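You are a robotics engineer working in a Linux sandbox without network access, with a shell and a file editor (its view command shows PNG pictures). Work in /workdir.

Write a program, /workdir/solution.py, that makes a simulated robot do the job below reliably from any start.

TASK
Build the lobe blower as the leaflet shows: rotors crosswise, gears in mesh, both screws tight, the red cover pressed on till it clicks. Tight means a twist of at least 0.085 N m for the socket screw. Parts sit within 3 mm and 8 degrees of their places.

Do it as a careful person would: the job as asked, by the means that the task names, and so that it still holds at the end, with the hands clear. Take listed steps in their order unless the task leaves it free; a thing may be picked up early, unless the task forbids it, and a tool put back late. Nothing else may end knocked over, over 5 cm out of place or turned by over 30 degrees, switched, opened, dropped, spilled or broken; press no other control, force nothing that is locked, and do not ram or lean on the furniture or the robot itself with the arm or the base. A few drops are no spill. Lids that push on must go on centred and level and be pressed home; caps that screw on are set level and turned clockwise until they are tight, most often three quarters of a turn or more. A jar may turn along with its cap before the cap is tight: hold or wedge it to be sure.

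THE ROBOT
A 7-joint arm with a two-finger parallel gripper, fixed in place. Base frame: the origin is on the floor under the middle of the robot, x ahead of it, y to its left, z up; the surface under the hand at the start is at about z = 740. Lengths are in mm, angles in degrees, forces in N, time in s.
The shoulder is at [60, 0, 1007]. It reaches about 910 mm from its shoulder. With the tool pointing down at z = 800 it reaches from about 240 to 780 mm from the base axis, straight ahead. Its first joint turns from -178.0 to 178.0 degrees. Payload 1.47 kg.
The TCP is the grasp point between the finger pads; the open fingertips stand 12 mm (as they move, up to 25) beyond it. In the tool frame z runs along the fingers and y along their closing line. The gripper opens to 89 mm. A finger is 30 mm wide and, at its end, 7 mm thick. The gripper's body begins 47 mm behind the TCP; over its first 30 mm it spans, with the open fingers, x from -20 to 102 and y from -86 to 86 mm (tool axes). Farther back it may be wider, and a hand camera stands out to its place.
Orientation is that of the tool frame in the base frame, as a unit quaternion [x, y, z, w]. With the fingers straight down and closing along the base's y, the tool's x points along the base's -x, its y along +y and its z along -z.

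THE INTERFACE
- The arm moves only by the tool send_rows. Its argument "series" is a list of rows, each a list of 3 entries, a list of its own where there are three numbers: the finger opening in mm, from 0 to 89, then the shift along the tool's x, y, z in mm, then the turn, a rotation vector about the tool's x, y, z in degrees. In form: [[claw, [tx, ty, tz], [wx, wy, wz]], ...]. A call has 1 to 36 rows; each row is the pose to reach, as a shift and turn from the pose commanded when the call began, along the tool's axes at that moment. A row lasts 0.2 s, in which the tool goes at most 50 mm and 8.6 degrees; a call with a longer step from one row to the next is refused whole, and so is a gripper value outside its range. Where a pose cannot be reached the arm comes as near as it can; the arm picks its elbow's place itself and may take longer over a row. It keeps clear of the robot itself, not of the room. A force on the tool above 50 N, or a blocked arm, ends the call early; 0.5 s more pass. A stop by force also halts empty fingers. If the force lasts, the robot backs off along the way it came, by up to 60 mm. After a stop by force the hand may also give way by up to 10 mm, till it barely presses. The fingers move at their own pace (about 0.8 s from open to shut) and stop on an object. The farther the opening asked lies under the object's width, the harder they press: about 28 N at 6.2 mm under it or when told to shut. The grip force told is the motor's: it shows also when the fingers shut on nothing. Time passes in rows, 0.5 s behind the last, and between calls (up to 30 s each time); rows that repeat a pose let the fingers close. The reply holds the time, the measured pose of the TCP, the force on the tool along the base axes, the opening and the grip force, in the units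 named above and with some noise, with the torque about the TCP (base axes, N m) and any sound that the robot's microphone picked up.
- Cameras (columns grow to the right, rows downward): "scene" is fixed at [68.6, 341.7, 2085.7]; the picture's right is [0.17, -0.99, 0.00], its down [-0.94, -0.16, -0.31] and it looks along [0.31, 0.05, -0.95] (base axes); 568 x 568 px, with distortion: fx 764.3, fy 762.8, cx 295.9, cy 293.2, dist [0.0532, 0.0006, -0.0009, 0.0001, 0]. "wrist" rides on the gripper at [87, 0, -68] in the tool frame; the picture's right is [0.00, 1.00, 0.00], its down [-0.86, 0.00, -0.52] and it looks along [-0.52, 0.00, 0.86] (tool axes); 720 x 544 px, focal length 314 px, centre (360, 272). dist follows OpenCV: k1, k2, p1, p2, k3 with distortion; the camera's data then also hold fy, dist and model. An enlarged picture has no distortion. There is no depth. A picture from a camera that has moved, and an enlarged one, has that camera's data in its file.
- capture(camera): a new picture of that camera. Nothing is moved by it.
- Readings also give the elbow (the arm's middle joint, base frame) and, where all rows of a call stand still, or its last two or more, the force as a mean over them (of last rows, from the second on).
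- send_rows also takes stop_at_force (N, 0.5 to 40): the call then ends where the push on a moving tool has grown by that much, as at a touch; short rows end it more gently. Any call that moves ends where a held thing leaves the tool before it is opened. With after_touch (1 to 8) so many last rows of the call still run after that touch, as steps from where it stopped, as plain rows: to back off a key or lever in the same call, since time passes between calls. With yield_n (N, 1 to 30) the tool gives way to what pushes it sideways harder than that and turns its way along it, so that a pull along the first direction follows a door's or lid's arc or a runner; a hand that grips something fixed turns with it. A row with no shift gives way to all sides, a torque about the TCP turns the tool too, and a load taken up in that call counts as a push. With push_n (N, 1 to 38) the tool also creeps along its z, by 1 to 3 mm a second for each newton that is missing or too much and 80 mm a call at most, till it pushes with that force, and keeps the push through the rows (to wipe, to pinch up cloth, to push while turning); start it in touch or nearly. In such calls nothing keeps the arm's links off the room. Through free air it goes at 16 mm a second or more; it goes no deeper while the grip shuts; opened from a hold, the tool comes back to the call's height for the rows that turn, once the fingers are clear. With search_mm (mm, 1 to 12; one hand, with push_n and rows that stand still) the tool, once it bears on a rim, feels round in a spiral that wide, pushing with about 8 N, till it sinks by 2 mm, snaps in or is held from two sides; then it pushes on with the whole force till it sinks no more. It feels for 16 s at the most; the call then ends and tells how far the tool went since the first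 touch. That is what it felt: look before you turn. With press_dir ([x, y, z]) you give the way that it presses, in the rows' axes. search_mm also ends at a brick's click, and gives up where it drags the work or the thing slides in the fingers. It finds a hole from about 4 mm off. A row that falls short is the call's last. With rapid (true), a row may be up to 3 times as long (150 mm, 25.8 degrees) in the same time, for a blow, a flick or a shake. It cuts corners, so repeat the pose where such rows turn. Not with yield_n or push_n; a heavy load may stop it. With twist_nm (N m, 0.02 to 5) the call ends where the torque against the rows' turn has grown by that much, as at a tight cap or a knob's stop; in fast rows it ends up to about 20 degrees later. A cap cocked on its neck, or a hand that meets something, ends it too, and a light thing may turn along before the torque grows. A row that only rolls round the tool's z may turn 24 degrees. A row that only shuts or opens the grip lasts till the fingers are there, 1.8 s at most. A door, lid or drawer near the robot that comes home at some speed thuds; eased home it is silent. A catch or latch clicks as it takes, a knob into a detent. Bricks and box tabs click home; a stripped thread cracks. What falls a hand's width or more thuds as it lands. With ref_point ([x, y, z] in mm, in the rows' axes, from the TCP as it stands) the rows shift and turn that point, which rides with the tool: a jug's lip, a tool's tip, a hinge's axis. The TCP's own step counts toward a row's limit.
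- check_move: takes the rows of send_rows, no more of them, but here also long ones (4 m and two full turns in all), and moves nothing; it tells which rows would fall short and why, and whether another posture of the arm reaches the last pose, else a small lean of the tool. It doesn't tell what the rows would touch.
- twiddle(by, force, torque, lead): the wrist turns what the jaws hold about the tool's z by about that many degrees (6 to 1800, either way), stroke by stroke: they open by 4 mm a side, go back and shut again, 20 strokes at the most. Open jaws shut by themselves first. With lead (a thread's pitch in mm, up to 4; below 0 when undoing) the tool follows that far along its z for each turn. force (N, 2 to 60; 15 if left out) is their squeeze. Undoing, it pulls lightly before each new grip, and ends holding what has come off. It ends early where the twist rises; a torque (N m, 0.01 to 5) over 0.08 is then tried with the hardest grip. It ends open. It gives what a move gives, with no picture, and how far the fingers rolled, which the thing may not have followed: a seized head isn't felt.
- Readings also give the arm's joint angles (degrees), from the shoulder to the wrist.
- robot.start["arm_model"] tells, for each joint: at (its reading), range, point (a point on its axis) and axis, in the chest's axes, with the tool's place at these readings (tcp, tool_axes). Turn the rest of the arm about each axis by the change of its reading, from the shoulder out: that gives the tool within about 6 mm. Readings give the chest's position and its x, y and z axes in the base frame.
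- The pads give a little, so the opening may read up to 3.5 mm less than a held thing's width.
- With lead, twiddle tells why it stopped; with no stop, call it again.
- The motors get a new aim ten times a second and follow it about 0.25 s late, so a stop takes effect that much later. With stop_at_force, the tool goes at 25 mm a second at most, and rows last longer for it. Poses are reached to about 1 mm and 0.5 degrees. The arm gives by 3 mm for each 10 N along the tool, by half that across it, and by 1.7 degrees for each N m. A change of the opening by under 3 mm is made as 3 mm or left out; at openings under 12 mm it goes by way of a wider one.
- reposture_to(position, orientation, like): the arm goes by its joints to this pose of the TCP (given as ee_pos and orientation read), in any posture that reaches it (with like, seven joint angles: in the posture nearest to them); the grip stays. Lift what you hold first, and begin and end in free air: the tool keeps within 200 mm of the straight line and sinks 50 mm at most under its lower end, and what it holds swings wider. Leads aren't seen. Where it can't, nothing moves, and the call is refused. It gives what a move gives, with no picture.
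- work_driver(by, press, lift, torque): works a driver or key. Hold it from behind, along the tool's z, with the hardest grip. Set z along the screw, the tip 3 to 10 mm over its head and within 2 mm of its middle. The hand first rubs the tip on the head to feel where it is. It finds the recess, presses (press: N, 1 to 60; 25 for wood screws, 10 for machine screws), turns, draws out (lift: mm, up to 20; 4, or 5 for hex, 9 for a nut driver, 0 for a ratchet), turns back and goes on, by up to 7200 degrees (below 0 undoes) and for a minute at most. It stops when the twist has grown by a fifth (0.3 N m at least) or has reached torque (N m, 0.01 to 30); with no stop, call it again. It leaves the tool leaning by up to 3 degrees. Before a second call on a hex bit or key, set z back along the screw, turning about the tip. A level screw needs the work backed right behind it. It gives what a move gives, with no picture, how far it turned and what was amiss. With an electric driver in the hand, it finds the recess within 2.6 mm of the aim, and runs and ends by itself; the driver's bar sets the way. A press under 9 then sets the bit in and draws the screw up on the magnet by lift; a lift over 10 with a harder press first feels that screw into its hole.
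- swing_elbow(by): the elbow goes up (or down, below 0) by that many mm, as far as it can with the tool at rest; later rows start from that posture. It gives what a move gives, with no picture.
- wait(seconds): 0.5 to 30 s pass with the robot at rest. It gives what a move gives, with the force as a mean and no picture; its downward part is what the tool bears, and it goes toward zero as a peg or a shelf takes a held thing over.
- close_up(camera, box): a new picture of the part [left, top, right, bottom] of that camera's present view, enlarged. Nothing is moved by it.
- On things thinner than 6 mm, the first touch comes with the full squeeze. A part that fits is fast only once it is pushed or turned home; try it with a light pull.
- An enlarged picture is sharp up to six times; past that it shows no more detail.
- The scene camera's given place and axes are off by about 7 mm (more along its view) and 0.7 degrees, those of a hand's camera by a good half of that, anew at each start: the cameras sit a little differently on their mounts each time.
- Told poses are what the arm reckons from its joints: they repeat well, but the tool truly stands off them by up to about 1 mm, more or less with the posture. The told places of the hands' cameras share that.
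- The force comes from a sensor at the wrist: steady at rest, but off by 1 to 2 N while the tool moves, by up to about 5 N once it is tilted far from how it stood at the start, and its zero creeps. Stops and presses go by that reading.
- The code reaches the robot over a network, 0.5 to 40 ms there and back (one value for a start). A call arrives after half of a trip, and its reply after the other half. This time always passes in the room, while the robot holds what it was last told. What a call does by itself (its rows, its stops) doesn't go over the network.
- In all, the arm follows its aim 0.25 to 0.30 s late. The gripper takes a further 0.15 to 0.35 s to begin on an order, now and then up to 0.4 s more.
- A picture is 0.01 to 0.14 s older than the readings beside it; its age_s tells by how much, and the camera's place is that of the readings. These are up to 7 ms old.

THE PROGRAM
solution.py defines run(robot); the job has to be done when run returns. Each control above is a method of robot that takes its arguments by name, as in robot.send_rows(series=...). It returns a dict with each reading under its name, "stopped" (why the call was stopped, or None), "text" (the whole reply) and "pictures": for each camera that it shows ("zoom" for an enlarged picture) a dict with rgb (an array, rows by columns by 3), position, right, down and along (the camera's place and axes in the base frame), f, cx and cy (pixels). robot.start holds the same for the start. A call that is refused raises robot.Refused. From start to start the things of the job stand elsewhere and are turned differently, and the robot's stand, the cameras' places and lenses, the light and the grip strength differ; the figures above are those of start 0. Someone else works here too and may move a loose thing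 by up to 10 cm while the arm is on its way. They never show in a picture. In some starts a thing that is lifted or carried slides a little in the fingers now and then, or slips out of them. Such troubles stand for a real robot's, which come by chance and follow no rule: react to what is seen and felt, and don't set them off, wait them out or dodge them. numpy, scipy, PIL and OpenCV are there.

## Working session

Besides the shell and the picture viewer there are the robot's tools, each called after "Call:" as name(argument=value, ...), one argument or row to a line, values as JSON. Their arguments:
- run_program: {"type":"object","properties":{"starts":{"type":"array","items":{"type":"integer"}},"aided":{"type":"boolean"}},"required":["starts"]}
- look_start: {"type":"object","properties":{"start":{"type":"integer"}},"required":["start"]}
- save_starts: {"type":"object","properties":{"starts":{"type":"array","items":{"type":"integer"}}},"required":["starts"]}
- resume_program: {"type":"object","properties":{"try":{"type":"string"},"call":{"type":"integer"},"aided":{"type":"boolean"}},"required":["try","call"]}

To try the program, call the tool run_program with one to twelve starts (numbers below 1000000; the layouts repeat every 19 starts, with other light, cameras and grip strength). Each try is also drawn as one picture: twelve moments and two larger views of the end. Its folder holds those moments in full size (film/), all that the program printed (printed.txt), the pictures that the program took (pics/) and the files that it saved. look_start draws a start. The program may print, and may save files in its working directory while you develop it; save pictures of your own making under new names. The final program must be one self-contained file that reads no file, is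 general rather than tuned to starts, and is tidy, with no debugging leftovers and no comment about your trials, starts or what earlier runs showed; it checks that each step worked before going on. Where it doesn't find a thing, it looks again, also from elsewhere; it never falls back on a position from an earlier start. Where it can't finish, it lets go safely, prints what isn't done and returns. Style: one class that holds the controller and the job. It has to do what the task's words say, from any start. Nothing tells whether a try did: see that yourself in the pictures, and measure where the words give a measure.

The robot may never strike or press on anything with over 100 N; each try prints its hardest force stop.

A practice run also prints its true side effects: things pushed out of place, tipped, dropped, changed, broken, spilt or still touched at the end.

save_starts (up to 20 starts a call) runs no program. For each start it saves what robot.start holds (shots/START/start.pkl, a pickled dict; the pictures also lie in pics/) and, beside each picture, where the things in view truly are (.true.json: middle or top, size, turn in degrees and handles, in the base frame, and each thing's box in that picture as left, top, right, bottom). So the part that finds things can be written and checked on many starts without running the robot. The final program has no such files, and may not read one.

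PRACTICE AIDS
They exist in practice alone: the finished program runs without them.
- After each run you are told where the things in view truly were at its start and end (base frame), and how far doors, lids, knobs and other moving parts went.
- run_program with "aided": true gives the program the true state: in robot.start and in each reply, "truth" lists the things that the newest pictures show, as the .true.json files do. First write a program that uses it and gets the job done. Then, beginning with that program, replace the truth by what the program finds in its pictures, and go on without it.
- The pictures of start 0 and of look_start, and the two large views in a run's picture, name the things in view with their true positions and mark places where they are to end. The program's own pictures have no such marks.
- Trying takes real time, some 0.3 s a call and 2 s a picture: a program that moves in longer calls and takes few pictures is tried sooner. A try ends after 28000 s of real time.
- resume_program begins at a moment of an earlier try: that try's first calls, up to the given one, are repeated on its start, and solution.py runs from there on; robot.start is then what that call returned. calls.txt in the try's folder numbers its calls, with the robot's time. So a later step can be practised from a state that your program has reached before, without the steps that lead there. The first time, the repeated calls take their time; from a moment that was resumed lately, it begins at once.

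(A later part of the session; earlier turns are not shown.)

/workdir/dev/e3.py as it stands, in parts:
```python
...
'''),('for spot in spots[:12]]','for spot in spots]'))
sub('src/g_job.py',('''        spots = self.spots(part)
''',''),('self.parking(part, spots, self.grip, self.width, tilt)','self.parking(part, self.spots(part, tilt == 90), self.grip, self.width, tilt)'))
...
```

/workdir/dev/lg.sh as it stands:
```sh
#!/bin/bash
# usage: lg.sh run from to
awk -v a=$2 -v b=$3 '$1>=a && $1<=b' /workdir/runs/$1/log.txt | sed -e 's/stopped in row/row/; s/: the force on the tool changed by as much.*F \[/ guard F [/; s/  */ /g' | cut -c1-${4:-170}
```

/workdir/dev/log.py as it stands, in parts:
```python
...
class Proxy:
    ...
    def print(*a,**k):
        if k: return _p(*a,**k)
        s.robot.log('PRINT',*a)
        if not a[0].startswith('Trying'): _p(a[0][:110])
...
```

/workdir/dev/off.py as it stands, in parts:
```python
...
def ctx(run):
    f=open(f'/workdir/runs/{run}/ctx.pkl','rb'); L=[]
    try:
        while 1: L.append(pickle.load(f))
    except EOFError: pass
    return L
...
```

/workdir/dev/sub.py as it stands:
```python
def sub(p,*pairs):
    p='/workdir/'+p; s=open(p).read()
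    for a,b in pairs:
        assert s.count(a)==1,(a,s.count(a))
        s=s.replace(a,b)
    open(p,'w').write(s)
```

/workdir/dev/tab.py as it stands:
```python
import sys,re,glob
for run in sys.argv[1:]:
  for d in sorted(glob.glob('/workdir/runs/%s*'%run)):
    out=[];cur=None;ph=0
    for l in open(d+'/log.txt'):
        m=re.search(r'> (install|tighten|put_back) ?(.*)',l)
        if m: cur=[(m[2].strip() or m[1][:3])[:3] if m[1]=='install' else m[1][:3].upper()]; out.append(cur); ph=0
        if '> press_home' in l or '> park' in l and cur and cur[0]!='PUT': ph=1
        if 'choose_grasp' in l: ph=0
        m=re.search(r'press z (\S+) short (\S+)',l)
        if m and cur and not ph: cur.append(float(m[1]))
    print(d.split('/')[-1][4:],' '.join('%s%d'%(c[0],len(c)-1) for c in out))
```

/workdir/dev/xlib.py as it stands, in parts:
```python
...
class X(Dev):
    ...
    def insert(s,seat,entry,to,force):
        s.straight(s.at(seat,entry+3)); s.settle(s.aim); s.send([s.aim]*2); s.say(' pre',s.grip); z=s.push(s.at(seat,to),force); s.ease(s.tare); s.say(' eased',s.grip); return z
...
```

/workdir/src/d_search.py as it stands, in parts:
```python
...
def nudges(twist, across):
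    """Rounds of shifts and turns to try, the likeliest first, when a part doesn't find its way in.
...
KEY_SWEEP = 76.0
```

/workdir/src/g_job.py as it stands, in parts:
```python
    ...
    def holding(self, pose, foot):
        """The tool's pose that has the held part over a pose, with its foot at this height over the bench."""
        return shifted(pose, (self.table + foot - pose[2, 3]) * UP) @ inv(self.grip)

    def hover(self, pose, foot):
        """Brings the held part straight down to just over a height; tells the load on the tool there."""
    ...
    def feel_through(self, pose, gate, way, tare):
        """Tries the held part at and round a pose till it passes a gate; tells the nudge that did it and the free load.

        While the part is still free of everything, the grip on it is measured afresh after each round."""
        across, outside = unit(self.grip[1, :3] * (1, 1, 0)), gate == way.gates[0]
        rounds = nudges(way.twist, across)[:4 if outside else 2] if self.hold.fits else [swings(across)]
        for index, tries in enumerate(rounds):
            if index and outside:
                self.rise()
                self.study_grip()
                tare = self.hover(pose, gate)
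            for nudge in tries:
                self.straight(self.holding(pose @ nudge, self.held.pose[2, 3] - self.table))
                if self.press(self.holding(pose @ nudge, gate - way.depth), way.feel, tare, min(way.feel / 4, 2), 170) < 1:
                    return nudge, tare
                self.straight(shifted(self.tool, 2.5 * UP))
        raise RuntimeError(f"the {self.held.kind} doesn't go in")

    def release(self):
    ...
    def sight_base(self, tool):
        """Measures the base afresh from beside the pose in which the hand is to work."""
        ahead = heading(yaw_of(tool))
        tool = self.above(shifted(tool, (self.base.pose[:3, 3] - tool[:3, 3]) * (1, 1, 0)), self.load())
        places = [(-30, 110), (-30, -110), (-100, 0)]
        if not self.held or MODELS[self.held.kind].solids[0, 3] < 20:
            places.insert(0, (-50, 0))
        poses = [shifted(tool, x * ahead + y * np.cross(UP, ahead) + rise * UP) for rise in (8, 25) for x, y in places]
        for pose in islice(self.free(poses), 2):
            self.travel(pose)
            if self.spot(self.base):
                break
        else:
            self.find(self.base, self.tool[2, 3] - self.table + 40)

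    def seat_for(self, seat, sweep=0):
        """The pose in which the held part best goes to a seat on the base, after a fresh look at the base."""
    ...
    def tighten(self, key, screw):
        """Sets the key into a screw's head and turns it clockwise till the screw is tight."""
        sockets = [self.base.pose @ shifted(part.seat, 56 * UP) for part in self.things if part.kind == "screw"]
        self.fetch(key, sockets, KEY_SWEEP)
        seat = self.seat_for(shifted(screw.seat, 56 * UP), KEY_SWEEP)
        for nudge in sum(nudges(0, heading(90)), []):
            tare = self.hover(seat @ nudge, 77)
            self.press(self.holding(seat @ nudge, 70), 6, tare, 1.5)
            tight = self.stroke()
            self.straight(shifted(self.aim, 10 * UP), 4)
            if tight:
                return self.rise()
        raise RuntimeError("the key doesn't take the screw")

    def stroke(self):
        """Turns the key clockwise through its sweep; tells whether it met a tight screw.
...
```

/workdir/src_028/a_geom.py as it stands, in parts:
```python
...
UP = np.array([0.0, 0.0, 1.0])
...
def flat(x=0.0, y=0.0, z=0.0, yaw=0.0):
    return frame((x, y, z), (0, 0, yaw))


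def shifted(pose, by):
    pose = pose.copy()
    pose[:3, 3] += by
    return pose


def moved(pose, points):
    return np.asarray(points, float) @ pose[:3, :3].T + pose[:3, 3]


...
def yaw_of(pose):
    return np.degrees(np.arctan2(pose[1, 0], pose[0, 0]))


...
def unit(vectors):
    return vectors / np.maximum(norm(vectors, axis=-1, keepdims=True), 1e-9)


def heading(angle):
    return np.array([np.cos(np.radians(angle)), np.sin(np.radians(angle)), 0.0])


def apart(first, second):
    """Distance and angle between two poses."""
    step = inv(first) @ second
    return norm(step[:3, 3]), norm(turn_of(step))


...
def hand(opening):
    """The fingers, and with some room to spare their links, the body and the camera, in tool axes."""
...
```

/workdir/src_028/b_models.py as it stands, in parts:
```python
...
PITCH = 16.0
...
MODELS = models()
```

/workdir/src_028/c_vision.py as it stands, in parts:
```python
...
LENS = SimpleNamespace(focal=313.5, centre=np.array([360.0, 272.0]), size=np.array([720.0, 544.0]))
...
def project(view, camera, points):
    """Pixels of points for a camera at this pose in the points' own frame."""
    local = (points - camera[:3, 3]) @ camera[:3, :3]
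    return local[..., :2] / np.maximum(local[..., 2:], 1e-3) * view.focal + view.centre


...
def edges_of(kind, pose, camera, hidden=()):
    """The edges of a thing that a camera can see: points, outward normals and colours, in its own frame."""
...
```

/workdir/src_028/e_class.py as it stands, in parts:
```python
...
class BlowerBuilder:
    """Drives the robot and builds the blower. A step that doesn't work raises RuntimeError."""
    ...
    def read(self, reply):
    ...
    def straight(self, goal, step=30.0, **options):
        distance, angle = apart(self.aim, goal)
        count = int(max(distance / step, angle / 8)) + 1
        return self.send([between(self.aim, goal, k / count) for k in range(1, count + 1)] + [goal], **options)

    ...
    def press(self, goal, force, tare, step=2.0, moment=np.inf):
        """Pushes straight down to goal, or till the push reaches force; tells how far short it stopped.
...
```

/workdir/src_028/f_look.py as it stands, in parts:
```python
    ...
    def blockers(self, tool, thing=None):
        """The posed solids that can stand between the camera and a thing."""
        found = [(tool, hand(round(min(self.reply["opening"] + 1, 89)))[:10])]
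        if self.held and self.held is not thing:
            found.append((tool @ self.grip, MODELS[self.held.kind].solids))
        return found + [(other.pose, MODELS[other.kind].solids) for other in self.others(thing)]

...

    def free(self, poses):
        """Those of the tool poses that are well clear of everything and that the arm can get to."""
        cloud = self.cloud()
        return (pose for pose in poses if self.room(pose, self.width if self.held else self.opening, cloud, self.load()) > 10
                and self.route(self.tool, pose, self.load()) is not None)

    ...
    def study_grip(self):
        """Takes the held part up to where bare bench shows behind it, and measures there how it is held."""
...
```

```bash
cd /workdir; dev/lg.sh 029_start40 1160 1370 190; echo; dev/lg.sh 029_start44 1240 1417 190
```

```text
 1164 1609.4 press z 99.7 short 0.2 F [ 0. -0.2 0.3]/6 op 46.5 
 1180 1628.1 press z 79.5 short 3.0 F [-0.9 0.3 4.6]/6 op 46.5 
 1186 1634.8 press z 79.9 short 3.4 F [-0.6 0.4 6.1]/6 op 46.5 
 1192 1641.5 press z 79.6 short 3.1 F [ 0.8 -0.6 6.1]/6 op 46.5 
 1198 1648.2 press z 79.9 short 3.4 F [-1.2 -2.1 6.9]/6 op 46.5 
 1205 1656.0 press z 79.6 short 3.1 F [-1.4 -0.7 8.1]/6 op 46.5 
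 1211 1662.7 press z 79.9 short 3.4 F [0.6 0.2 6.9]/6 op 46.5 
 1217 1669.4 press z 79.8 short 3.3 F [-1.4 -0.1 7.9]/6 op 46.5 
 1224 1677.3 press z 79.7 short 3.2 F [0.6 0.8 8.1]/6 op 46.5 
 1230 1684.1 press z 79.0 short 2.5 F [-0.5 -0.7 5.8]/6 op 46.5 
 1233 1687.3 press z 80.7 short 4.2 F [-4.7 -3.5 2.5]/6 op 46.5 
 1238 1692.8 press z 83.4 short 6.9 F [-3.6 -1.5 6.3]/6 op 47.2 
 1242 1697.1 press z 85.4 short 8.9 F [-0.5 0.3 8.7]/6 op 46.8 
 1243 1698.1 RAISE lower RuntimeError("the cover doesn't go in")
 1243 1698.1 PRINT Trying again, as the cover doesn't go in.
 1243 1698.1 > back_off 
 1248 1703.5 measure_grip CLRT pic 105 [0.38, 0.4, 0.96] [-0.1 0.1 5.6] [-0.2 -0.1 0.9] op 46.8 TRUE d=[ 0.8 -0.4 -0.2] dyaw=0.6 tilt=1/0.6 z=[122. 161.] 
 1248 1703.5 > install cover
 1250 1705.9 spot base True pic 106 [0.92] [ 448.76 282.7 740.56 -107.89 0.01] TRUE d=[ 0.2 0.3 -1.1] dyaw=-0.1 tilt=0/0.0 z=[ 0. 25.] 
 1253 1708.7 measure_grip T pic 107 [0.47, 0.57, 0.97] [ 0. -0. 2.5] [ 0. -0. -0.6] op 46.5 TRUE d=[ 0.6 -1. 0.3] dyaw=0.2 tilt=0/0.3 z=[110. 149.] 
 1265 1721.7 press z 99.6 short 0.1 F [0.2 0. 0.1]/6 op 46.5 
 1281 1740.4 press z 79.8 short 3.3 F [0.9 1.1 5.4]/6 op 46.5 
 1286 1745.9 press z 79.9 short 3.4 F [-0.9 1.2 3.9]/6 op 46.5 
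 1292 1752.6 press z 79.6 short 3.1 F [-0.9 0.8 6.8]/6 op 46.5 
 1298 1759.3 press z 79.6 short 3.1 F [0.5 0.7 7.2]/6 op 46.5 
 1304 1766.0 press z 79.7 short 3.2 F [-2.2 0.2 7.1]/6 op 46.5 
 1309 1771.5 press z 79.4 short 2.9 F [-0.9 -0.5 4.2]/6 op 46.5 
 1314 1777.0 press z 79.5 short 3.0 F [0.5 0.4 4.3]/6 op 46.5 
 1320 1783.7 press z 79.6 short 3.1 F [-1. -2. 10.7]/6 op 46.5 
 1326 1790.4 press z 76.2 short -0.3 F [ 0.2 0.1 -0.1]/6 op 46.5 
 1332 1797.5 press z 72.6 short 1.8 F [-0.4 -0.8 16.2]/15 op 46.5 
 1337 1803.2 > press_home cover
 1347 1814.2 press z 110.8 short 0.3 F [0.9 1.1 8.3]/44 op 0.0 
 1352 1820.1 HEARD ['heard: snap']
 1361 1830.8 press z 109.2 short 1.7 F [-0.7 1.1 44.3]/44 op 0.0 
 1366 1835.5 standing cover 0.3 pic 108 [1.0, 1.0] TRUE d=[-0.8 -0.7 -0.6] dyaw=-0.1 tilt=0/0.0 z=[ 72. 110.] 
 1366 1835.5 PRINT The blower is built.
 1366 1835.5 > withdraw 
 1366 1835.5 > back_off 
 1370 1840.3 END cpu 77 pics 108

 1254 1663.2 press z 79.5 short 3.0 F [ 0.7 -1. 7.2]/6 op 46.5 
 1259 1668.6 press z 79.5 short 3.0 F [-1.4 0.7 4.3]/6 op 46.5 
 1266 1676.4 press z 79.4 short 2.9 F [-0.7 -0.7 7.6]/6 op 46.5 
 1273 1684.2 press z 79.4 short 2.9 F [ 0.7 -0.2 7.2]/6 op 46.5 
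 1280 1692.0 press z 79.4 short 2.9 F [ 0.9 -1.1 8. ]/6 op 46.5 
 1286 1698.6 press z 79.6 short 3.1 F [ 1.2 -0.3 7.9]/6 op 46.5 
 1292 1705.2 press z 79.4 short 2.9 F [-0.3 -0.2 6.3]/6 op 46.5 
 1298 1711.8 press z 79.5 short 3.0 F [1.6 0.7 5.3]/6 op 46.5 
 1304 1718.4 press z 79.5 short 3.0 F [1.6 0.4 5.1]/6 op 46.5 
 1310 1725.0 press z 79.2 short 2.7 F [0.9 0.5 5.8]/6 op 46.5 
 1316 1731.6 press z 79.2 short 2.7 F [ 0.9 -0.1 6. ]/6 op 46.5 
 1322 1738.4 press z 79.4 short 2.9 F [-0.6 -1.6 7.9]/6 op 46.5 
 1323 1739.4 RAISE lower RuntimeError("the cover doesn't go in")
 1323 1739.4 PRINT Trying again, as the cover doesn't go in.
 1323 1739.4 > back_off 
 1327 1743.5 measure_grip CLRT pic 102 [0.89, 0.96, 0.91] [-0.3 -0. -0. ] [-0. -1. 0.1] op 46.5 TRUE d=[ 0.2 -0.7 0.3] dyaw=0.6 tilt=0/1.1 z=[127. 165.] 
 1327 1743.5 > install cover
 1330 1746.2 spot base True pic 103 [0.73] [ 323.46 340.45 740.55 -136.95 0.03] TRUE d=[-0.5 -0.4 -1. ] dyaw=-0.1 tilt=0/0.0 z=[ 0. 25.] 
 1333 1748.8 measure_grip T pic 104 [0.97, 1.0, 0.97] [ 0. 0. -0.] [ 0. -0. -0.] op 46.5 TRUE d=[-0.6 -0.5 -0.6] dyaw=0.2 tilt=1/0.2 z=[112. 152.] 
 1342 1758.9 press z 98.9 short -0.6 F [0.1 0. 0.2]/6 op 46.5 
 1357 1776.2 press z 79.8 short 3.3 F [-0.5 -0.5 4.8]/6 op 46.5 
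 1362 1781.7 press z 79.4 short 2.9 F [-0.8 -0.7 7.2]/6 op 46.5 
 1368 1788.3 press z 78.7 short 2.2 F [-1.3 -2. 7.3]/6 op 46.5 
 1372 1792.5 press z 79.4 short 2.9 F [-2.7 -1. 5.1]/6 op 46.5 
 1379 1800.3 press z 78.9 short 2.4 F [-0.4 -1.4 7.3]/6 op 46.5 
 1384 1805.9 press z 79.6 short 3.1 F [0.1 1. 6. ]/6 op 46.5 
 1389 1811.4 press z 79.8 short 3.3 F [-0.1 0. 5. ]/6 op 46.5 
 1395 1818.0 press z 79.5 short 3.0 F [ 0.7 -0.3 5.9]/6 op 46.5 
 1401 1824.6 press z 75.8 short -0.7 F [0.6 0. 0.6]/6 op 46.5 
 1406 1830.4 HEARD ['heard: snap']
 1407 1831.6 press z 71.3 short 0.9 F [ 1.4 -0.2 16.9]/15 op 46.5 
 1413 1837.4 standing cover -0.2 pic 105 [1.0, 1.0] TRUE d=[-0.4 -0.4 -0.5] dyaw=-0.1 tilt=0/0.0 z=[ 72. 110.] 
 1413 1837.4 PRINT The blower is built.
 1413 1837.4 > withdraw 
 1413 1837.4 > back_off 
 1417 1842.0 END cpu 65 pics 105
```

```bash
cd /workdir; dev/lg.sh 029_start41 755 1560 190 | grep -v "turn_key" | head -90; python3 dev/tab.py 028 027 026
```

```text
 757 1080.1 STOP send_rows row 2: the torque grew by the amount asked; the commanded pose is now the measured one F [-0.8, -0.6, 1.0]
 757 1080.1 roll yaw 147 stopped True op 8.7 
 763 1086.2 standing screw -0.9 pic 63 [1.0, 1.0] TRUE d=[-0.4 -1. -0.7] dyaw=0.0 tilt=0/0.0 z=[17. 78.] 
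 763 1086.2 > tighten key
 763 1086.2 choose_grasp key (14, 0, 180, 28) op 30 fits True tilt 0 pinch [ 0. 0. -6.] r 757 
 767 1098.0 spot key True pic 64 [0.84] [813.04 76.6 744.77 44.87 0.51] 
 777 1109.9 measure_grip CLRT pic 65 [0.79, 0.71, 0.78] [-1.3 -0.1 0.8] [-0. -1.1 -0.3] op 14.0 
 780 1118.7 spot base True pic 66 [0.93] [507.18 218.11 740.21 -46.5 0.04] TRUE d=[-4.2 4.9 -0.7] dyaw=0.5 tilt=0/0.0 z=[ 0. 25.] 
 784 1123.1 measure_grip T pic 67 [0.82, 0.84, 0.79] [0. 0. 0.1] [ 0.1 -0. 0.2] op 14.0 
 799 1139.7 press z 71.6 short 1.6 F [-0.1 -2.3 7. ]/6 op 14.0 
 825 1175.9 measure_grip T pic 68 [0.6, 0.72, 0.72] [-0.3 0.8 0.2] [-0.3 -0.2 0.1] op 14.0 
 833 1184.8 press z 77.2 short 7.2 F [-0.1 -0.4 8.7]/6 op 14.0 
 859 1221.1 measure_grip T pic 69 [0.83, 0.83, 0.83] [-0. 0. 0.] [-0. -0. 0.] op 14.0 
 870 1233.7 press z 71.3 short 1.3 F [-0.4 -1.6 8.4]/6 op 14.0 
 896 1270.0 measure_grip T pic 70 [0.78, 0.8, 0.81] [-0.1 0.2 0. ] [-0.1 -0. 0. ] op 14.0 
 911 1286.7 press z 71.3 short 1.2 F [ 0.6 -2.4 8.4]/6 op 14.0 
 937 1323.0 measure_grip T pic 71 [0.52, 0.43, 0.85] [-4.3 -0.4 5.6] [ 0.2 -3.3 0. ] op 14.0 
 947 1334.4 press z 77.0 short 7.0 F [-0.7 -0.3 8.7]/6 op 14.0 
 973 1370.6 measure_grip T pic 72 [0.89, 0.89, 0.89] [-0.1 0.2 0. ] [-0.1 -0. 0. ] op 14.0 
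 984 1383.5 press z 71.4 short 1.4 F [ 0.5 -0.2 8.5]/6 op 14.0 
 1010 1419.7 measure_grip T pic 73 [0.86, 0.86, 0.86] [-0.1 0.1 0. ] [-0.1 -0. -0. ] op 14.0 
 1021 1431.7 press z 77.1 short 7.1 F [ 0.4 -0.3 7.4]/6 op 14.0 
 1047 1468.0 measure_grip T pic 74 [0.88, 0.88, 0.88] [-0.1 0.1 0. ] [-0.1 -0. 0. ] op 14.0 
 1058 1480.8 press z 71.3 short 1.2 F [ 0.7 -1.2 6.5]/6 op 14.0 
 1084 1517.0 measure_grip T pic 75 [0.55, 0.74, 0.71] [-0.9 0.8 0.4] [-0.4 -0.4 -0. ] op 14.0 
 1091 1524.9 press z 76.9 short 6.9 F [-0.9 0.1 7.2]/6 op 14.0 
 1117 1561.1 measure_grip T pic 76 [0.83, 0.83, 0.83] [ 0. -0.2 -0. ] [0.1 0. 0. ] op 14.0 
 1132 1577.9 press z 71.0 short 1.0 F [-0.4 -1.1 8.5]/6 op 14.0 
 1158 1614.2 measure_grip T pic 77 [0.87, 0.88, 0.87] [-0. -0. -0.] [ 0. -0. 0.1] op 14.0 
 1165 1622.3 press z 77.0 short 7.0 F [0.4 0.1 6.3]/6 op 14.0 
 1191 1658.5 measure_grip T pic 78 [0.86, 0.85, 0.85] [-0. 0. -0.] [-0. -0. 0.] op 14.0 
 1207 1676.5 press z 71.2 short 1.2 F [-1.1 -0.5 8.6]/6 op 14.0 
 1233 1712.7 measure_grip T pic 79 [0.87, 0.87, 0.88] [-0. -0.2 -0. ] [ 0.1 -0. 0. ] op 14.0 
 1240 1720.8 press z 77.0 short 7.0 F [-0.9 -1.1 6.9]/6 op 14.0 
 1266 1757.2 measure_grip T pic 80 [0.87, 0.87, 0.87] [-0.1 -0.2 -0. ] [ 0.1 -0. 0. ] op 14.0 
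 1282 1775.2 press z 71.1 short 1.0 F [ 0.4 -0.4 8.2]/6 op 14.0 
 1308 1811.4 measure_grip T pic 81 [0.89, 0.88, 0.89] [-0.1 0.3 -0. ] [-0.1 -0. 0. ] op 14.0 
 1316 1820.5 press z 76.9 short 6.9 F [-0.4 -0.7 8.5]/6 op 14.0 
 1342 1856.8 measure_grip T pic 82 [0.88, 0.88, 0.86] [-0.1 0.2 -0. ] [-0.1 -0. 0. ] op 14.0 
 1354 1870.8 press z 71.1 short 1.1 F [ 0. -0.6 8.5]/6 op 14.0 
 1380 1907.1 measure_grip T pic 83 [0.87, 0.87, 0.87] [-0. -0.2 -0. ] [ 0. -0. -0.] op 14.0 
 1392 1920.9 press z 71.0 short 1.0 F [-0.9 -1.7 8.5]/6 op 14.0 
 1418 1957.1 measure_grip T pic 84 [0.88, 0.88, 0.89] [-0.1 0. -0. ] [-0. -0. 0.] op 14.0 
 1425 1965.2 press z 77.0 short 7.0 F [-0.9 -0.4 8.6]/6 op 14.0 
 1447 1995.7 RAISE tighten RuntimeError("the key doesn't take the screw")
 1447 1995.7 PRINT Trying again, as the key doesn't take the screw.
 1447 1995.7 > back_off 
 1451 1999.5 measure_grip CLRT pic 85 [0.81, 0.83, 0.84] [ 0.2 0.1 -0.1] [-0. 0.1 0. ] op 14.0 
 1451 1999.5 > tighten key
 1453 2004.5 spot base True pic 86 [1.0] [503.29 223.28 740.19 -46.71 0.04] TRUE d=[-0.3 0.7 -0.7] dyaw=-0.3 tilt=0/0.0 z=[ 0. 25.] 
 1457 2009.2 measure_grip T pic 87 [0.84, 0.84, 0.82] [ 0. -0.1 -0. ] [ 0. 0. -0.] op 14.0 
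 1469 2022.5 press z 75.7 short 5.6 F [-1.1 -1.3 6.7]/6 op 14.0 
 1491 2053.0 > tighten key
 1493 2055.6 spot base True pic 88 [1.0] [503.74 222.96 740.15 -46.81 0.04] TRUE d=[-0.8 1. -0.6] dyaw=-0.2 tilt=0/0.0 z=[ 0. 25.] 
 1496 2059.2 measure_grip T pic 89 [0.78, 0.77, 0.78] [-0. -0. -0.] [ 0. -0. -0.] op 14.0 
 1508 2072.4 press z 75.7 short 5.7 F [-1.2 -0.2 8.6]/6 op 14.0 
 1528 2100.1 > put_back key
 1528 2100.1 > park 
 1530 2101.6 measure_grip CLRT pic 90 [0.77, 0.76, 0.76] [-0.4 -0.7 0.2] [ 0.4 -0.3 -0.2] op 14.0 
 1533 2107.8 spot screw hole True pic 91 [1.0] [813.35 77.2 771.9 0. 0. ] 
 1538 2114.1 measure_grip T pic 92 [0.57, 0.48, 0.95] [-4.3 -0.4 6.5] [ 0.2 -3.3 0. ] op 14.0 
 1554 2132.9 press z 25.6 short 0.1 F [ 0.5 0.1 -0.3]/3 op 14.0 
 1559 2139.6 press z 4.5 short 1.1 F [1.1 0.9 4.8]/4 op 14.0 
start32 bea2 bea0 bea2 dow2 dow2 cas2 rot3 rot5 hea5 scr2 scr2 TIG1 TIG1 PUT2 bea3 bea0 bea3 gea3 gea3 cov3
start37 bea2 bea2 dow2 dow2 cas2 rot3 rot3 hea3 scr2 scr2 TIG1 TIG1 PUT2 bea3 bea3 gea3 gea3 cov3
start38 bea2 bea2 dow2 dow2 cas9 rot3 rot23 hea3 scr2 scr2 TIG1 TIG1 PUT2 bea3 bea0 bea3 gea3 gea3 cov4
start39 bea2 bea0 bea2 dow2 dow2 cas2 rot3 rot5 hea3 scr2 scr2 TIG1 TIG1 PUT2 bea3 bea3 gea3 gea3 cov3
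start42 bea2 bea2 dow2 dow2 cas0 cas2 rot3 rot10 hea3 scr2 scr2 TIG1 TIG1 PUT2 bea3 bea3 gea3 gea3 cov3
start32 bea0 bea2 bea2 dow0 dow3 dow2 cas2 rot3 rot5 hea10 scr2 scr2 TIG0 TIG0 TIG0 TIG0 TIG0 TIG0
start34 bea2 bea2 dow2 dow2 cas2 rot3 rot3 hea3 scr2 scr2 TIG1 TIG1 PUT2 bea3 bea3 gea0 gea3 gea3 cov4
start35 bea2 bea2 dow2 dow2 cas2 rot3 rot3 hea3 scr2 scr2 TIG1 TIG2 PUT3 bea3 bea3 gea3 gea3 cov9
start36 bea2 bea2 dow2 dow2 cas2 rot3 rot5 hea3 scr2 scr4 TIG3 TIG1 PUT2 bea3 bea3 gea3 gea3 cov3
start34 
```

```bash
cd /workdir; cat dev/gv.py; cat src/c_vision.py; dev/lg.sh 029_start44 1225 1254 190
```

```text
import sys; A=sys.argv[1:]
exec(open('dev/off.py').read())
ims=[]
for a in A:
    run,ks=a.split(':'); C=ctx(run)
    for k in map(int,ks.split(',')):
        c=next(c for c in C if c['pic']==k and c['name']!='find'); st=c['state'][0]; v=view_of(run,c)
        if c['name']=='measure_grip': kind,pose=st['held'].kind,v.tool@c['grip']
        else: kind,pose=c['state'][1][0].kind,c['state'][1][0].pose
        ims.append(label(draw(v,st['eye'],kind,pose,crop=480),'%s %d'%(run,k)))
sheet(ims,min(len(ims),4)); print('ok')


# ----------------------------------------------------------------------------------- vision

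LENS = SimpleNamespace(focal=313.5, centre=np.array([360.0, 272.0]), size=np.array([720.0, 544.0]))
TAN = np.array([0.14, -0.24, 5.2])


def hues(log):
    """The logarithms of red to green, of blue to green, and of green."""
    return np.stack([log[..., 0] - log[..., 1], log[..., 2] - log[..., 1], log[..., 1]], -1)


def make_view(picture, tool, hidden=()):
    """A wrist picture with the tool's pose; hidden lists the posed solids that may stand in the way."""
    log = np.log(picture["rgb"].astype(np.float32) + 20)
    colours = hues(log[::4, ::4]).reshape(-1, 3)
    tan = colours[((colours > (0.02, -0.55, 4.3)) & (colours < (0.35, -0.1, 9))).all(1)]
    return SimpleNamespace(log=log, focal=picture["f"], centre=np.array([picture["cx"], picture["cy"]]) - 0.5,
                           tool=tool, hidden=list(hidden), bench=np.median(tan, axis=0) if len(tan) > 1200 else TAN)


def project(view, camera, points):
    """Pixels of points for a camera at this pose in the points' own frame."""
    local = (points - camera[:3, 3]) @ camera[:3, :3]
    return local[..., :2] / np.maximum(local[..., 2:], 1e-3) * view.focal + view.centre


def sample(image, pixels):
    """The picture's values at a 2-d array of pixels; NaN outside it."""
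    pixels = np.clip(pixels, -9, 9999).astype(np.float32)
    return cv2.remap(image, pixels, None, cv2.INTER_LINEAR, borderMode=cv2.BORDER_CONSTANT,
                     borderValue=(np.nan,) * 4)


def wall_edges(side, eye):
    """Points, tangents and outward directions of a wall's silhouette as seen from eye."""
    points, normals, cut = side.points, side.normals, side.chamfer
    profile = [(cut, side.low), (0, side.low + cut), (0, side.high - cut), (cut, side.high)]
    faces = [(0, -1), (1, -1), (1, 0), (1, 1), (0, 1)]
    found = []
    for (inset, z), below, above in zip(profile, faces, faces[1:]):
        rim = points - inset * normals + z * UP
        first, second = (normals * out + UP * up for out, up in (below, above))
        keep = (((eye - rim) * first).sum(1) > 0) != (((eye - rim) * second).sum(1) > 0)
        found.append((rim[keep], np.cross(UP, normals[keep]), (first + second)[keep]))
    facing = ((eye - points) * normals).sum(1)
    heights = np.linspace(side.low + cut + 1, side.high - cut - 1, 2 + int((side.high - side.low) / 3))
    for index in np.nonzero(facing * np.roll(facing, 1) < 0)[0]:
        share = facing[index] / (facing[index] - facing[index - 1])
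        point = points[index] + share * (points[index - 1] - points[index])
        normal = normals[index] + share * (normals[index - 1] - normals[index])
        found.append((point + heights[:, None] * UP, np.tile(UP, (len(heights), 1)),
                      np.tile(normal, (len(heights), 1))))
    return [np.vstack(column) for column in zip(*found)]


def in_sight(points, eye, hidden, margin):
    """Which points have a free line to the eye past the posed solids."""
    free = np.ones(len(points), bool)
    ray = eye - points
    length = norm(ray, axis=1)[:, None]
    for pose, solids in hidden:
        box = moved(pose, corners(solids).reshape(-1, 3))
        middle, radius = box.mean(0), norm(box - box.mean(0), axis=1).max()
        closest = ((middle - points) * ray).sum(1)[:, None] / length
        near = free & (norm(points + ray * closest / length - middle, axis=1) < radius + margin)
        if near.any():
            steps = np.linspace(np.maximum(closest[near, 0] - radius, 2),
                                np.clip(closest[near, 0] + radius, 0, length[near, 0] - 25), 40).T
            line = points[near, None] + (ray / length)[near, None] * steps[..., None]
            free[near] = gap(moved(inv(pose), line), solids).min(1) > margin
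    return free


def edges_of(kind, pose, camera, hidden=()):
    """The edges of a thing that a camera can see: points, outward normals and colours, in its own frame."""
    shape, eye = MODELS[kind], moved(inv(pose), camera[:3, 3])
    found = [(*wall_edges(side, moved(inv(side.pose), eye)), side) for side in shape.walls]
    found += [(line.points, np.cross(UP, line.normals), line.normals, line)
              for line in shape.marks if moved(inv(line.pose), eye)[2] > line.points[0, 2] + 0.25 * norm(eye)]
    if not found:
        return SimpleNamespace(points=np.zeros((0, 3)), normals=np.zeros((0, 3)), colours=np.zeros((0, 3)))
    points = np.vstack([moved(part[3].pose, part[0]) for part in found])
    tangents, outward = (np.vstack([part[k] @ part[3].pose[:3, :3].T for part in found]) for k in (1, 2))
    colours = np.vstack([np.tile(part[3].colour, (len(part[0]), 1)) for part in found])
    normals = unit(np.cross(tangents, eye - points))
    normals *= np.sign((normals * outward).sum(1))[:, None]
    keep = in_sight(points + 0.7 * normals, eye, [(np.eye(4), shape.solids)], -0.9)
    keep[keep] = in_sight(moved(pose, points[keep]), camera[:3, 3], hidden, 0.6)
    return SimpleNamespace(points=points[keep], normals=normals[keep], colours=colours[keep])


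def contrast(step, colours):
    """How well steps in log colour, from outside to inside, suit the edges' colours."""
    return np.where(colours.any(-1), (step * colours).sum(-1), 2.5 * norm(step, axis=-1))


def match(view, eye, kind, pose, shifts, depth):
    """How well a thing's edges suit the picture (1 at best) and what share of them it shows, at some shifts."""
    camera = view.tool @ eye
    edges = edges_of(kind, pose, camera, view.hidden)
    if len(edges.points) < 8:
        return np.zeros(len(shifts)), np.zeros(len(shifts))
    every = slice(None, None, 1 + len(edges.points) // 120)
    inside, outside = (
        sample(view.log, project(view, camera, moved(pose, (edges.points + way * edges.normals)[every])
                                 + shifts[:, None])) for way in (-depth, depth))
    score = np.clip(contrast(inside - outside, edges.colours[every]), -0.5, 1)
    return np.nan_to_num(score).mean(1), np.isfinite(score).mean(1)


def trace(view, eye, kind, pose, reach):
    """Finds each edge of a thing in the picture, up to reach mm from where the pose puts it."""
    camera = view.tool @ eye
    edges = edges_of(kind, pose, camera, view.hidden)
    if len(edges.points) < 8:
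        return None
    local = inv(pose) @ camera
    start = project(view, local, edges.points)
    across = np.cross(edges.normals, unit(local[:3, 3] - edges.points))
    along = unit(project(view, local, edges.points + 0.05 * across) - start)
    normal = np.c_[along[:, 1], -along[:, 0]]
    scale = ((project(view, local, edges.points + 0.05 * edges.normals) - start) * normal).sum(1) / 0.05
    normal, scale = normal * np.sign(scale)[:, None], np.maximum(abs(scale), 1e-3)
    span = np.ceil(min(reach * np.median(scale), 60)) + 4
    steps = np.arange(-span, span + 0.1, 0.5)
    line = start[:, None] + steps[:, None] * normal[:, None]
    profile = sum(sample(view.log, line + side * along[:, None]) for side in (-1, 0, 1)) / 3
    slope = contrast(-9 * gaussian_filter1d(profile, 2.4, axis=1, order=1, mode="nearest"), edges.colours[:, None])
    seen = np.isfinite(slope).all(1)
    if seen.sum() < 8:
        return None
    slope = np.nan_to_num(slope)
    peak = (slope[:, 1:-1] >= slope[:, :-2]) & (slope[:, 1:-1] >= slope[:, 2:])
    merit = peak * np.sqrt(np.maximum(slope[:, 1:-1], 0)) * np.exp(-(steps[1:-1] / span) ** 2)
    best, rows = merit.argmax(1) + 1, np.arange(len(start))
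    before, top, after = (slope[rows, best + k] for k in (-1, 0, 1))
    offset = steps[best] + 0.25 * (before - after) / np.minimum(before - 2 * top + after, -1e-6)
    weight = np.clip(top * 2.5, 0, 1) * (merit.max(1) > 0)
    return SimpleNamespace(view=view, points=edges.points[seen], pixels=(start + offset[:, None] * normal)[seen],
                           normals=(normal / scale[:, None])[seen], weights=weight[seen])


def misses(traced, eye, pose):
    """How far, in mm, the traced edges lie from where a pose puts them."""
    pixels = project(traced.view, inv(pose) @ traced.view.tool @ eye, traced.points)
    return ((pixels - traced.pixels) * traced.normals).sum(1)


def soften(residuals, scale):
    """Residuals whose squares sum to a loss that gives little weight to those beyond scale."""
    return np.sign(residuals) * np.sqrt(np.log1p((residuals / scale) ** 2))


def fit(views, eye, kind, pose, spread, reaches=(3, 1.5, 0.7), pivot=np.eye(4)):
    """Fits a thing's pose to its edges, and tells the share of them that agree.

    spread tells how far it may well lie from the given pose, as shifts and turns in the frame pivot of
    the thing."""
    spread, change, traces = np.array(spread, float), np.zeros(6), []

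    def posed(change):
        return pose @ pivot @ frame(*(change * spread).reshape(2, 3)) @ inv(pivot)

    for reach in reaches:
        traces = [t for t in (trace(view, eye, kind, posed(change), reach) for view in views) if t]
        if not traces:
            return pose, 0.0
        change = least_squares(lambda c: np.concatenate(
            [c] + [t.weights * soften(misses(t, eye, posed(c)), 0.3 * reach) for t in traces]), change,
            max_nfev=12).x
    return posed(change), agreeing(traces, eye, posed(change)).mean()


def agreeing(traces, eye, pose):
    """Which of the traced edges show where a pose puts them."""
    return np.concatenate([(abs(misses(t, eye, pose)) < 0.4) & (t.weights > 0.4) for t in traces if t] or [[False]])


def crosswise(view, eye, kind, pose):
    """How many of a thing's edges agree with a picture, and of how many; those that run across it count most."""
    traced = trace(view, eye, kind, pose, 0.7)
    weights = 0.1 + abs(unit(traced.normals)[:, 1]) if traced else np.zeros(1)
    return weights @ agreeing([traced], eye, pose), weights.sum()


def fit_eye(views, eye, pose):
    """Fits the camera's mount and the base's pose together to views of the base from several sides."""
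    spread, change = np.array([5, 5, 5, 0.5, 0.5, 0.5, 20, 20, 5, 0.1, 0.1, 5]), np.zeros(12)
    poses = [fit([view], eye, "base", pose, (8, 8, 4, 0.5, 0.5, 3), (8, 5, 3, 1.5, 0.7))[0] for view in views]
    traces = [t for t in (trace(view, eye, "base", own, 0.7) for view, own in zip(views, poses)) if t]

    def posed(change):
        mount, place = (change * spread).reshape(2, 2, 3)
        return eye @ frame(*mount), pose @ frame(*place)

    for scale in (5, 1, 0.4):
        change = least_squares(lambda c: np.concatenate(
            [c] + [t.weights * soften(misses(t, *posed(c)), scale) for t in traces]), change, max_nfev=20).x
    errors = np.concatenate([abs(misses(t, *posed(change))) for t in traces] or [[np.inf]])
    return (*posed(change), np.median(errors))
 1225 1630.7 spot base True pic 100 [0.93] [ 323.76 340.4 740.55 -136.93 0.04] TRUE d=[-0.8 -0.4 -1. ] dyaw=-0.1 tilt=0/0.0 z=[ 0. 25.] 
 1228 1633.5 measure_grip T pic 101 [0.94, 1.0, 0.94] [ 0. 0. -0.] [ 0. -0. -0.] op 46.5 TRUE d=[ 0. -0.6 0.1] dyaw=-0.0 tilt=0/0.2 z=[113. 152.] 
 1238 1644.7 press z 98.6 short -0.9 F [0.2 0.1 0. ]/6 op 46.5 
 1254 1663.2 press z 79.5 short 3.0 F [ 0.7 -1. 7.2]/6 op 46.5 
```

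```bash
cd /workdir; cat dev/off.py; python3 dev/gv.py 029_start41:66,86,88 && echo done
```

```text
"""offline helpers"""
import sys,glob,json,time,pickle,os
for _f in ('a_geom','b_models','c_vision','d_search'):
    if os.path.exists(f'/workdir/src/{_f}.py'): exec(compile(open(f'/workdir/src/{_f}.py').read(),_f,'exec'))
np.set_printoptions(precision=2,suppress=True,linewidth=200)
NAMES={'blower base plate':'base','rotor casing':'casing','head plate':'head plate','sealed bearing':'bearing','dowel pin':'dowel','lobe rotor':'rotor','timing gear':'gear','socket screw':'screw','gear cover':'cover'}
def truth_things(L):
    return [(NAMES[t['name']],flat(t['centre'][0],t['centre'][1],t['foot_top_z'][0],t['yaw'])) for t in L if t['name'] in NAMES]
def pic_tool(d,off=0):
    C=np.eye(4); u,_,vt=np.linalg.svd(np.array([d['right'],d['down'],d['along']]).T); C[:3,:3]=u@vt; C[:3,3]=np.array(d['position'])-off
    return C@inv(EYE)
def load(f,off=0,opening=89):
    d=json.load(open(f[:-4]+'.json')); d['rgb']=cv2.imread(f)[...,::-1]; T=pic_tool(d,off)
    return make_view(d,T,[(T,hand(opening)[:10])])
def rgb_of(v): return np.clip(np.exp(v.log)-20,0,255).astype(np.uint8)
def draw(v,eye,kind,pose,im=None,crop=0,reach=.7):
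    im=rgb_of(v).copy() if im is None else im; t=trace(v,eye,kind,pose,reach)
    if t:
        uv=project(v,inv(pose)@v.tool@eye,t.points); ok=(abs(misses(t,eye,pose))<.4)&(t.weights>.4)
        for p,o in zip(uv,ok): cv2.circle(im,tuple(np.round(p*16).astype(int)),24,(0,255,0) if o else (255,0,255),-1,cv2.LINE_AA,4)
    if crop:
        uv=project(v,inv(pose)@v.tool@eye,corners(MODELS[kind].solids).reshape(-1,3)); c=(uv.min(0)+uv.max(0))/2; h=min(np.ptp(uv,axis=0).max()*.55+4,400)
        k=crop/(2*h); im=cv2.warpAffine(im,np.array([[k,0,crop/2-k*c[0]],[0,k,crop/2-k*c[1]]]),(crop,crop),flags=cv2.INTER_AREA)
    return im
def sheet(ims,cols,fn='/workdir/pics/m.png'):
    h=max(i.shape[0] for i in ims);w=max(i.shape[1] for i in ims); W=np.zeros((h*((len(ims)+cols-1)//cols),w*cols,3),np.uint8)
    for j,i in enumerate(ims): W[j//cols*h:j//cols*h+i.shape[0],j%cols*w:j%cols*w+i.shape[1]]=i
    cv2.imwrite(fn,W[...,::-1])
def label(im,t): return cv2.putText(im,t,(3,13),0,.45,(255,255,0),1,cv2.LINE_AA)
def xyz(T): return np.r_[T[:3,3],yaw_of(T),tilt_of(T)]
def layout(i):
    T={}
    for f in glob.glob(f'/workdir/shots/{i}/pics/*.true.json'):
        d=json.load(open(f)); d=d if isinstance(d,list) else d['things']
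        for t in d: T[(t['name'],tuple(t['centre']))]=t
    return truth_things(T.values())
def ctx(run):
    f=open(f'/workdir/runs/{run}/ctx.pkl','rb'); L=[]
    try:
        while 1: L.append(pickle.load(f))
    except EOFError: pass
    return L
def picfile(run,k):
    L=[f for f in sorted(glob.glob(f'/workdir/runs/{run}/pics/*.png'),key=lambda f:int(f.split('/')[-1].split('_')[0])) if not f.split('/')[-1].startswith('000')]
    return L[k-1]
def view_of(run,c,k=None,hide=True):
    st=c['state'][0]; d=json.load(open(picfile(run,k or c['pic'])[:-4]+'.json')); d['rgb']=cv2.imread(picfile(run,k or c['pic']))[...,::-1]
    T=shifted(pic_tool(d),np.median(st['eye_offsets'],axis=0))
    return make_view(d,T,[(T,hand(round(min(c['opening']+1,89)))[:10])])
def drops(kind=None):
    out=[]
    for run in sorted(os.path.basename(f) for f in glob.glob('/workdir/runs/023_*')):
        f=open(f'/workdir/runs/{run}/drops.pkl','rb'); pickle.load(f)
        try:
            while 1:
                d=pickle.load(f); d['run']=run
                if kind is None or d['kind'] in kind: out.append(d)
        except EOFError: pass
    return out
ok
done
```

View /workdir/pics/m.png

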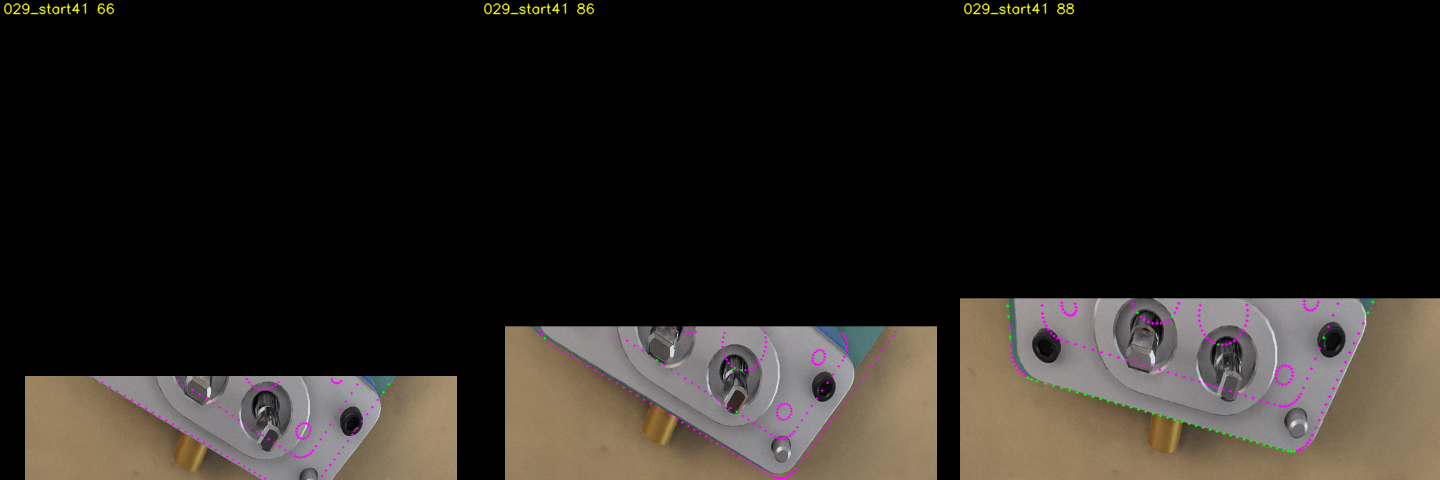

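```bash
cd /workdir; cat > dev/b1.py <<'EOF'
exec(open('dev/off.py').read())
def evid(st,tool,op):
    base=st['base']; cam=tool@st['eye']; held=st['held']
    hid=[(tool,hand(round(min(op+1,89)))[:10])]+([(tool@st['grip'],MODELS[held.kind].solids)] if held else [])+[(t.pose,MODELS[t.kind].solids) for t in st['things'] if not t.lost and t is not held and t is not base]
    e=edges_of('base',base.pose,cam,hid)
    seen=(abs(project(LENS,cam,moved(base.pose,e.points))-LENS.centre)<.96*LENS.centre).all(1); n=e.normals[seen,:2]
    return np.linalg.eigvalsh(n.T@n)[0],seen.sum()
for run in sorted(os.path.basename(f) for f in glob.glob('runs/028*')+glob.glob('runs/029*')):
    out=[]
    for c in ctx(run):
        if c['name']=='spot' and c['state'][1][0].kind=='base' and c['state'][0]['held']:
            st=c['state'][0]; a,n=evid(st,st['tool'],c['opening']); out.append('%s%.0f'%(st['held'].kind[:2],a)+'!'*(not c['result']))
    print(run[4:],' '.join(out))
EOF
python3 dev/b1.py; python3 - <<'EOF'
exec(open('/workdir/dev/off.py').read())
c=ctx('029_start44')[-1]; print(c['truth'][:2])
EOF
```

```text
start32 be137 be137 do149 do134 ca103 ro12 ro23 he18 sc28 sc38 ke8 ke1 be15 be7 ge7 ge7 co28
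start37 be114 be113 do136 do120 ca123 ro35 ro43 he23 sc18 sc18 ke40 ke40 be11 be11 ge24 ge7 co45
start38 be148 be146 do150 do144 ca48 ro13 ro52 he23 sc35 sc29 ke8 ke11 be20 be13 ge7 ge7 co45
start39 be108 be106 do123 do109 ca125 ro51 ro52 he24 sc17 sc9 ke8 ke8 be8 be8 ge7 ge16 co45
start42 be146 be146 do150 do141 ca85 ro35 ro53 he24 sc36 sc26 ke41 ke40 be20 be11 ge26 ge7 co45
start40 be116 be126 do125 do123 ca92 ro52 ro11 he9 sc25 sc29 ke9 ke9 be14 be7 ge7 ge7 co45 co45
start41 be146 be146 do150 do136 ca126 ro52 ro41 he28 sc36 sc20 ke0 ke4 ke7 be21 be15 ge26 ge7 co45
start43 be104 be105 do121 do111 ca127 ro52 ro11 he24 sc19 sc25 ke33 ke33 be7 be7 ge8 ge8 co45
start44 be110 be109 do122 do118 ca125 ro52 ro11 he23 sc21 sc17 ke33 ke33 be8 be8 ge8 ge7 co45 co45
[{'name': 'blower base plate', 'centre': [323.0, 340.0, 752.0], 'size': [160.0, 142.0, 25.0], 'yaw': -137.0, 'tilt': 0, 'foot_top_z': [740.0, 765.0]}, {'name': 'rotor casing', 'centre': [323.0, 340.0, 783.0], 'size': [130.0, 58.0, 37.0], 'yaw': 43.0, 'tilt': 0, 'foot_top_z': [765.0, 802.0]}]
```

```bash
cd /workdir; cat > /tmp/e2.py <<'EOF'
exec(open('/workdir/dev/sub.py').read())
sub('src/g_job.py',
('''        for index, tries in enumerate(rounds):
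            if index and outside:
                self.rise()
                self.study_grip()
                tare = self.hover(pose, gate)
            for nudge in tries:
                self.straight(self.holding(pose @ nudge, self.held.pose[2, 3] - self.table))
                if self.press(self.holding(pose @ nudge, gate - way.depth), way.feel, tare, min(way.feel / 4, 2), 170) < 1:
                    return nudge, tare
                self.straight(shifted(self.tool, 2.5 * UP))
        raise RuntimeError(f"the {self.held.kind} doesn't go in")
''','''        if self.held.kind == "cover" and not outside:
            rounds.insert(0, self.steered(tare))
        touching = False
        for index, tries in enumerate(rounds):
            if index and outside:
                self.rise()
                self.study_grip()
                tare, touching = self.hover(pose, gate), False
            for nudge in tries:
                if touching:
                    self.straight(shifted(self.tool, 2.5 * UP))
                self.straight(self.holding(pose @ nudge, self.held.pose[2, 3] - self.table))
                touching = self.press(self.holding(pose @ nudge, gate - way.depth), way.feel, tare, min(way.feel / 4, 2), 170) > 1
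                if not touching:
                    return nudge, tare
        raise RuntimeError(f"the {self.held.kind} doesn't go in")

    def steered(self, tare):
        """Nudges that each take the cover a little further towards the side on which its rim has just borne."""
        nudge = np.eye(4)
        for _ in range(7):
            yield nudge
            borne, cover = self.wrench - tare, self.held.pose
            moment = borne[3:] + np.cross((self.tool - cover)[:3, 3], borne[:3])
            x, y, _ = np.cross(UP, moment) @ cover[:3, :3] / max(borne[2], 1)
            nudge = shifted(nudge, 0.6 * unit(np.array([x - np.clip(x, -PITCH, PITCH), y, 0])))
'''),
('''        """Measures the base afresh from beside the pose in which the hand is to work."""''',
 '''        """Measures the base afresh from where it shows well, near the pose in which the hand is to work."""'''),
('''        places = [(-30, 110), (-30, -110), (-100, 0)]
        if not self.held or MODELS[self.held.kind].solids[0, 3] < 20:
            places.insert(0, (-50, 0))
        poses = [shifted(tool, x * ahead + y * np.cross(UP, ahead) + rise * UP) for rise in (8, 25) for x, y in places]
''','''        poses = [shifted(tool, x * ahead + y * np.cross(UP, ahead) + rise * UP)
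                 for x, y, rise in product((10, -50, -100), (0, 55, -55, 110, -110), (8, 25))]
        poses.sort(key=lambda pose: apart(pose, shifted(tool, -50 * ahead))[0] / 12
                   - min(self.outlook(self.base, pose), 25 if self.held else 5))
'''),
('''        seat = self.seat_for(shifted(screw.seat, 56 * UP), KEY_SWEEP)
        for nudge in sum(nudges(0, heading(90)), []):
            tare = self.hover(seat @ nudge, 77)
            self.press(self.holding(seat @ nudge, 70), 6, tare, 1.5)
            tight = self.stroke()
            self.straight(shifted(self.aim, 10 * UP), 4)
            if tight:
                return self.rise()
''','''        for tries in nudges(0, heading(90)):
            seat = self.seat_for(shifted(screw.seat, 56 * UP), KEY_SWEEP)
            for nudge in tries:
                tare = self.hover(seat @ nudge, 77)
                self.press(self.holding(seat @ nudge, 70), 6, tare, 1.5)
                tight = self.stroke()
                self.straight(shifted(self.aim, 10 * UP), 4)
                if tight:
                    return self.rise()
            self.rise()
'''),
)
sub('src/f_look.py',
('''    def free(self, poses):''','''    def outlook(self, thing, tool):
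        """How many of a thing's edges would show from a tool pose, across the direction that they tell least about."""
        camera = tool @ self.eye
        edges = edges_of(thing.kind, thing.pose, camera, self.blockers(tool, thing))
        shown = (abs(project(LENS, camera, moved(thing.pose, edges.points)) - LENS.centre) < 0.95 * LENS.centre).all(1)
        return np.linalg.eigvalsh(edges.normals[shown, :2].T @ edges.normals[shown, :2])[0]

    def free(self, poses):'''))
EOF
python3 /tmp/e2.py; cat > dev/b2.py <<'EOF'
import os; os.chdir('/tmp')
exec(open('/workdir/dev/off.py').read())
for f in ('e_class','f_look','g_job'): SRC=globals().get('SRC','')+open(f'/workdir/src/{f}.py').read()
exec(SRC)
for run in sys.argv[1:]:
    out=[]; t0=time.time()
    for c in ctx(run):
        if c['name']=='spot' and c['state'][1][0].kind=='base' and c['state'][0]['held']:
            st=c['state'][0]; s=BlowerBuilder.__new__(BlowerBuilder); s.__dict__.update(st); s.reply={'opening':c['opening']}
            got=[]; s.travel=got.append; s.spot=lambda t:True; s.sight_base(s.tool); p=got[0]
            d=(p[:3,3]-s.base.pose[:3,3])@flat(yaw=yaw_of(p))[:3,:3]
            out.append('%s%.0f>%.0f(%.0f,%.0f)'%(s.held.kind[:2],s.outlook(s.base,s.tool),s.outlook(s.base,p),d[0],d[1]))
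    print(run[4:],' '.join(out),'%.1fs'%((time.time()-t0)/len(out)))
EOF
python3 dev/b2.py 029_start41 028_start32 029_start44; dev/lg.sh 029_start40 1140 1164 190
```

```text
start41 be146>147(-50,0) be146>147(-50,0) do150>151(-50,-0) do135>137(-50,-0) ca126>50(-50,-0) ro52>52(-50,0) ro41>41(-50,-0) he28>26(10,0) sc36>39(-50,-0) sc20>28(-50,0) ke0>30(10,-110) ke4>24(10,55) ke6>23(10,55) be21>23(-50,-0) be14>48(10,0) ge25>27(-50,-0) ge7>49(10,0) co45>25(-100,0) 0.5s
start32 be136>138(-50,-0) be136>138(-50,0) do148>150(-50,-0) do134>135(-50,0) ca102>27(-50,-0) ro11>27(-100,-0) ro23>25(-50,0) he10>34(10,55) sc28>39(-50,-0) sc38>38(-50,-0) ke8>5(-50,-55) ke1>6(10,0) be15>26(-100,0) be7>26(-100,-0) ge7>27(-50,0) ge7>26(-100,0) co28>28(-50,55) 0.7s
start44 be108>112(-50,-0) be108>112(-50,0) do122>122(-50,0) do116>118(-50,0) ca125>27(-50,-0) ro52>52(-50,0) ro11>27(-100,-0) he23>39(10,-55) sc20>24(-50,0) sc16>27(-100,-0) ke32>33(-50,-0) ke33>34(-50,-0) be7>25(-100,0) be7>26(-100,-0) ge7>27(-100,0) ge7>26(-100,-0) co45>27(-100,0) co45>27(-100,-0) 0.7s
 1149 1590.9 measure_grip CLRT pic 102 [0.95, 0.99, 0.95] [0.2 0. 0. ] [-0.1 -0.2 -0.1] op 46.5 TRUE d=[-0.2 0.4 -0.8] dyaw=-0.3 tilt=0/0.1 z=[119. 157.] 
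 1151 1595.3 spot base True pic 103 [0.92] [ 448.57 283. 740.46 -108.06 0.01] TRUE d=[ 0.4 0. -1. ] dyaw=0.1 tilt=0/0.0 z=[ 0. 25.] 
 1154 1598.2 measure_grip T pic 104 [0.95, 0.99, 0.95] [ 0. -0. 0.] [ 0. -0. 0.1] op 46.5 TRUE d=[ 0.8 -0.3 -0.7] dyaw=0.1 tilt=0/0.2 z=[113. 152.] 
 1164 1609.4 press z 99.7 short 0.2 F [ 0. -0.2 0.3]/6 op 46.5 
```

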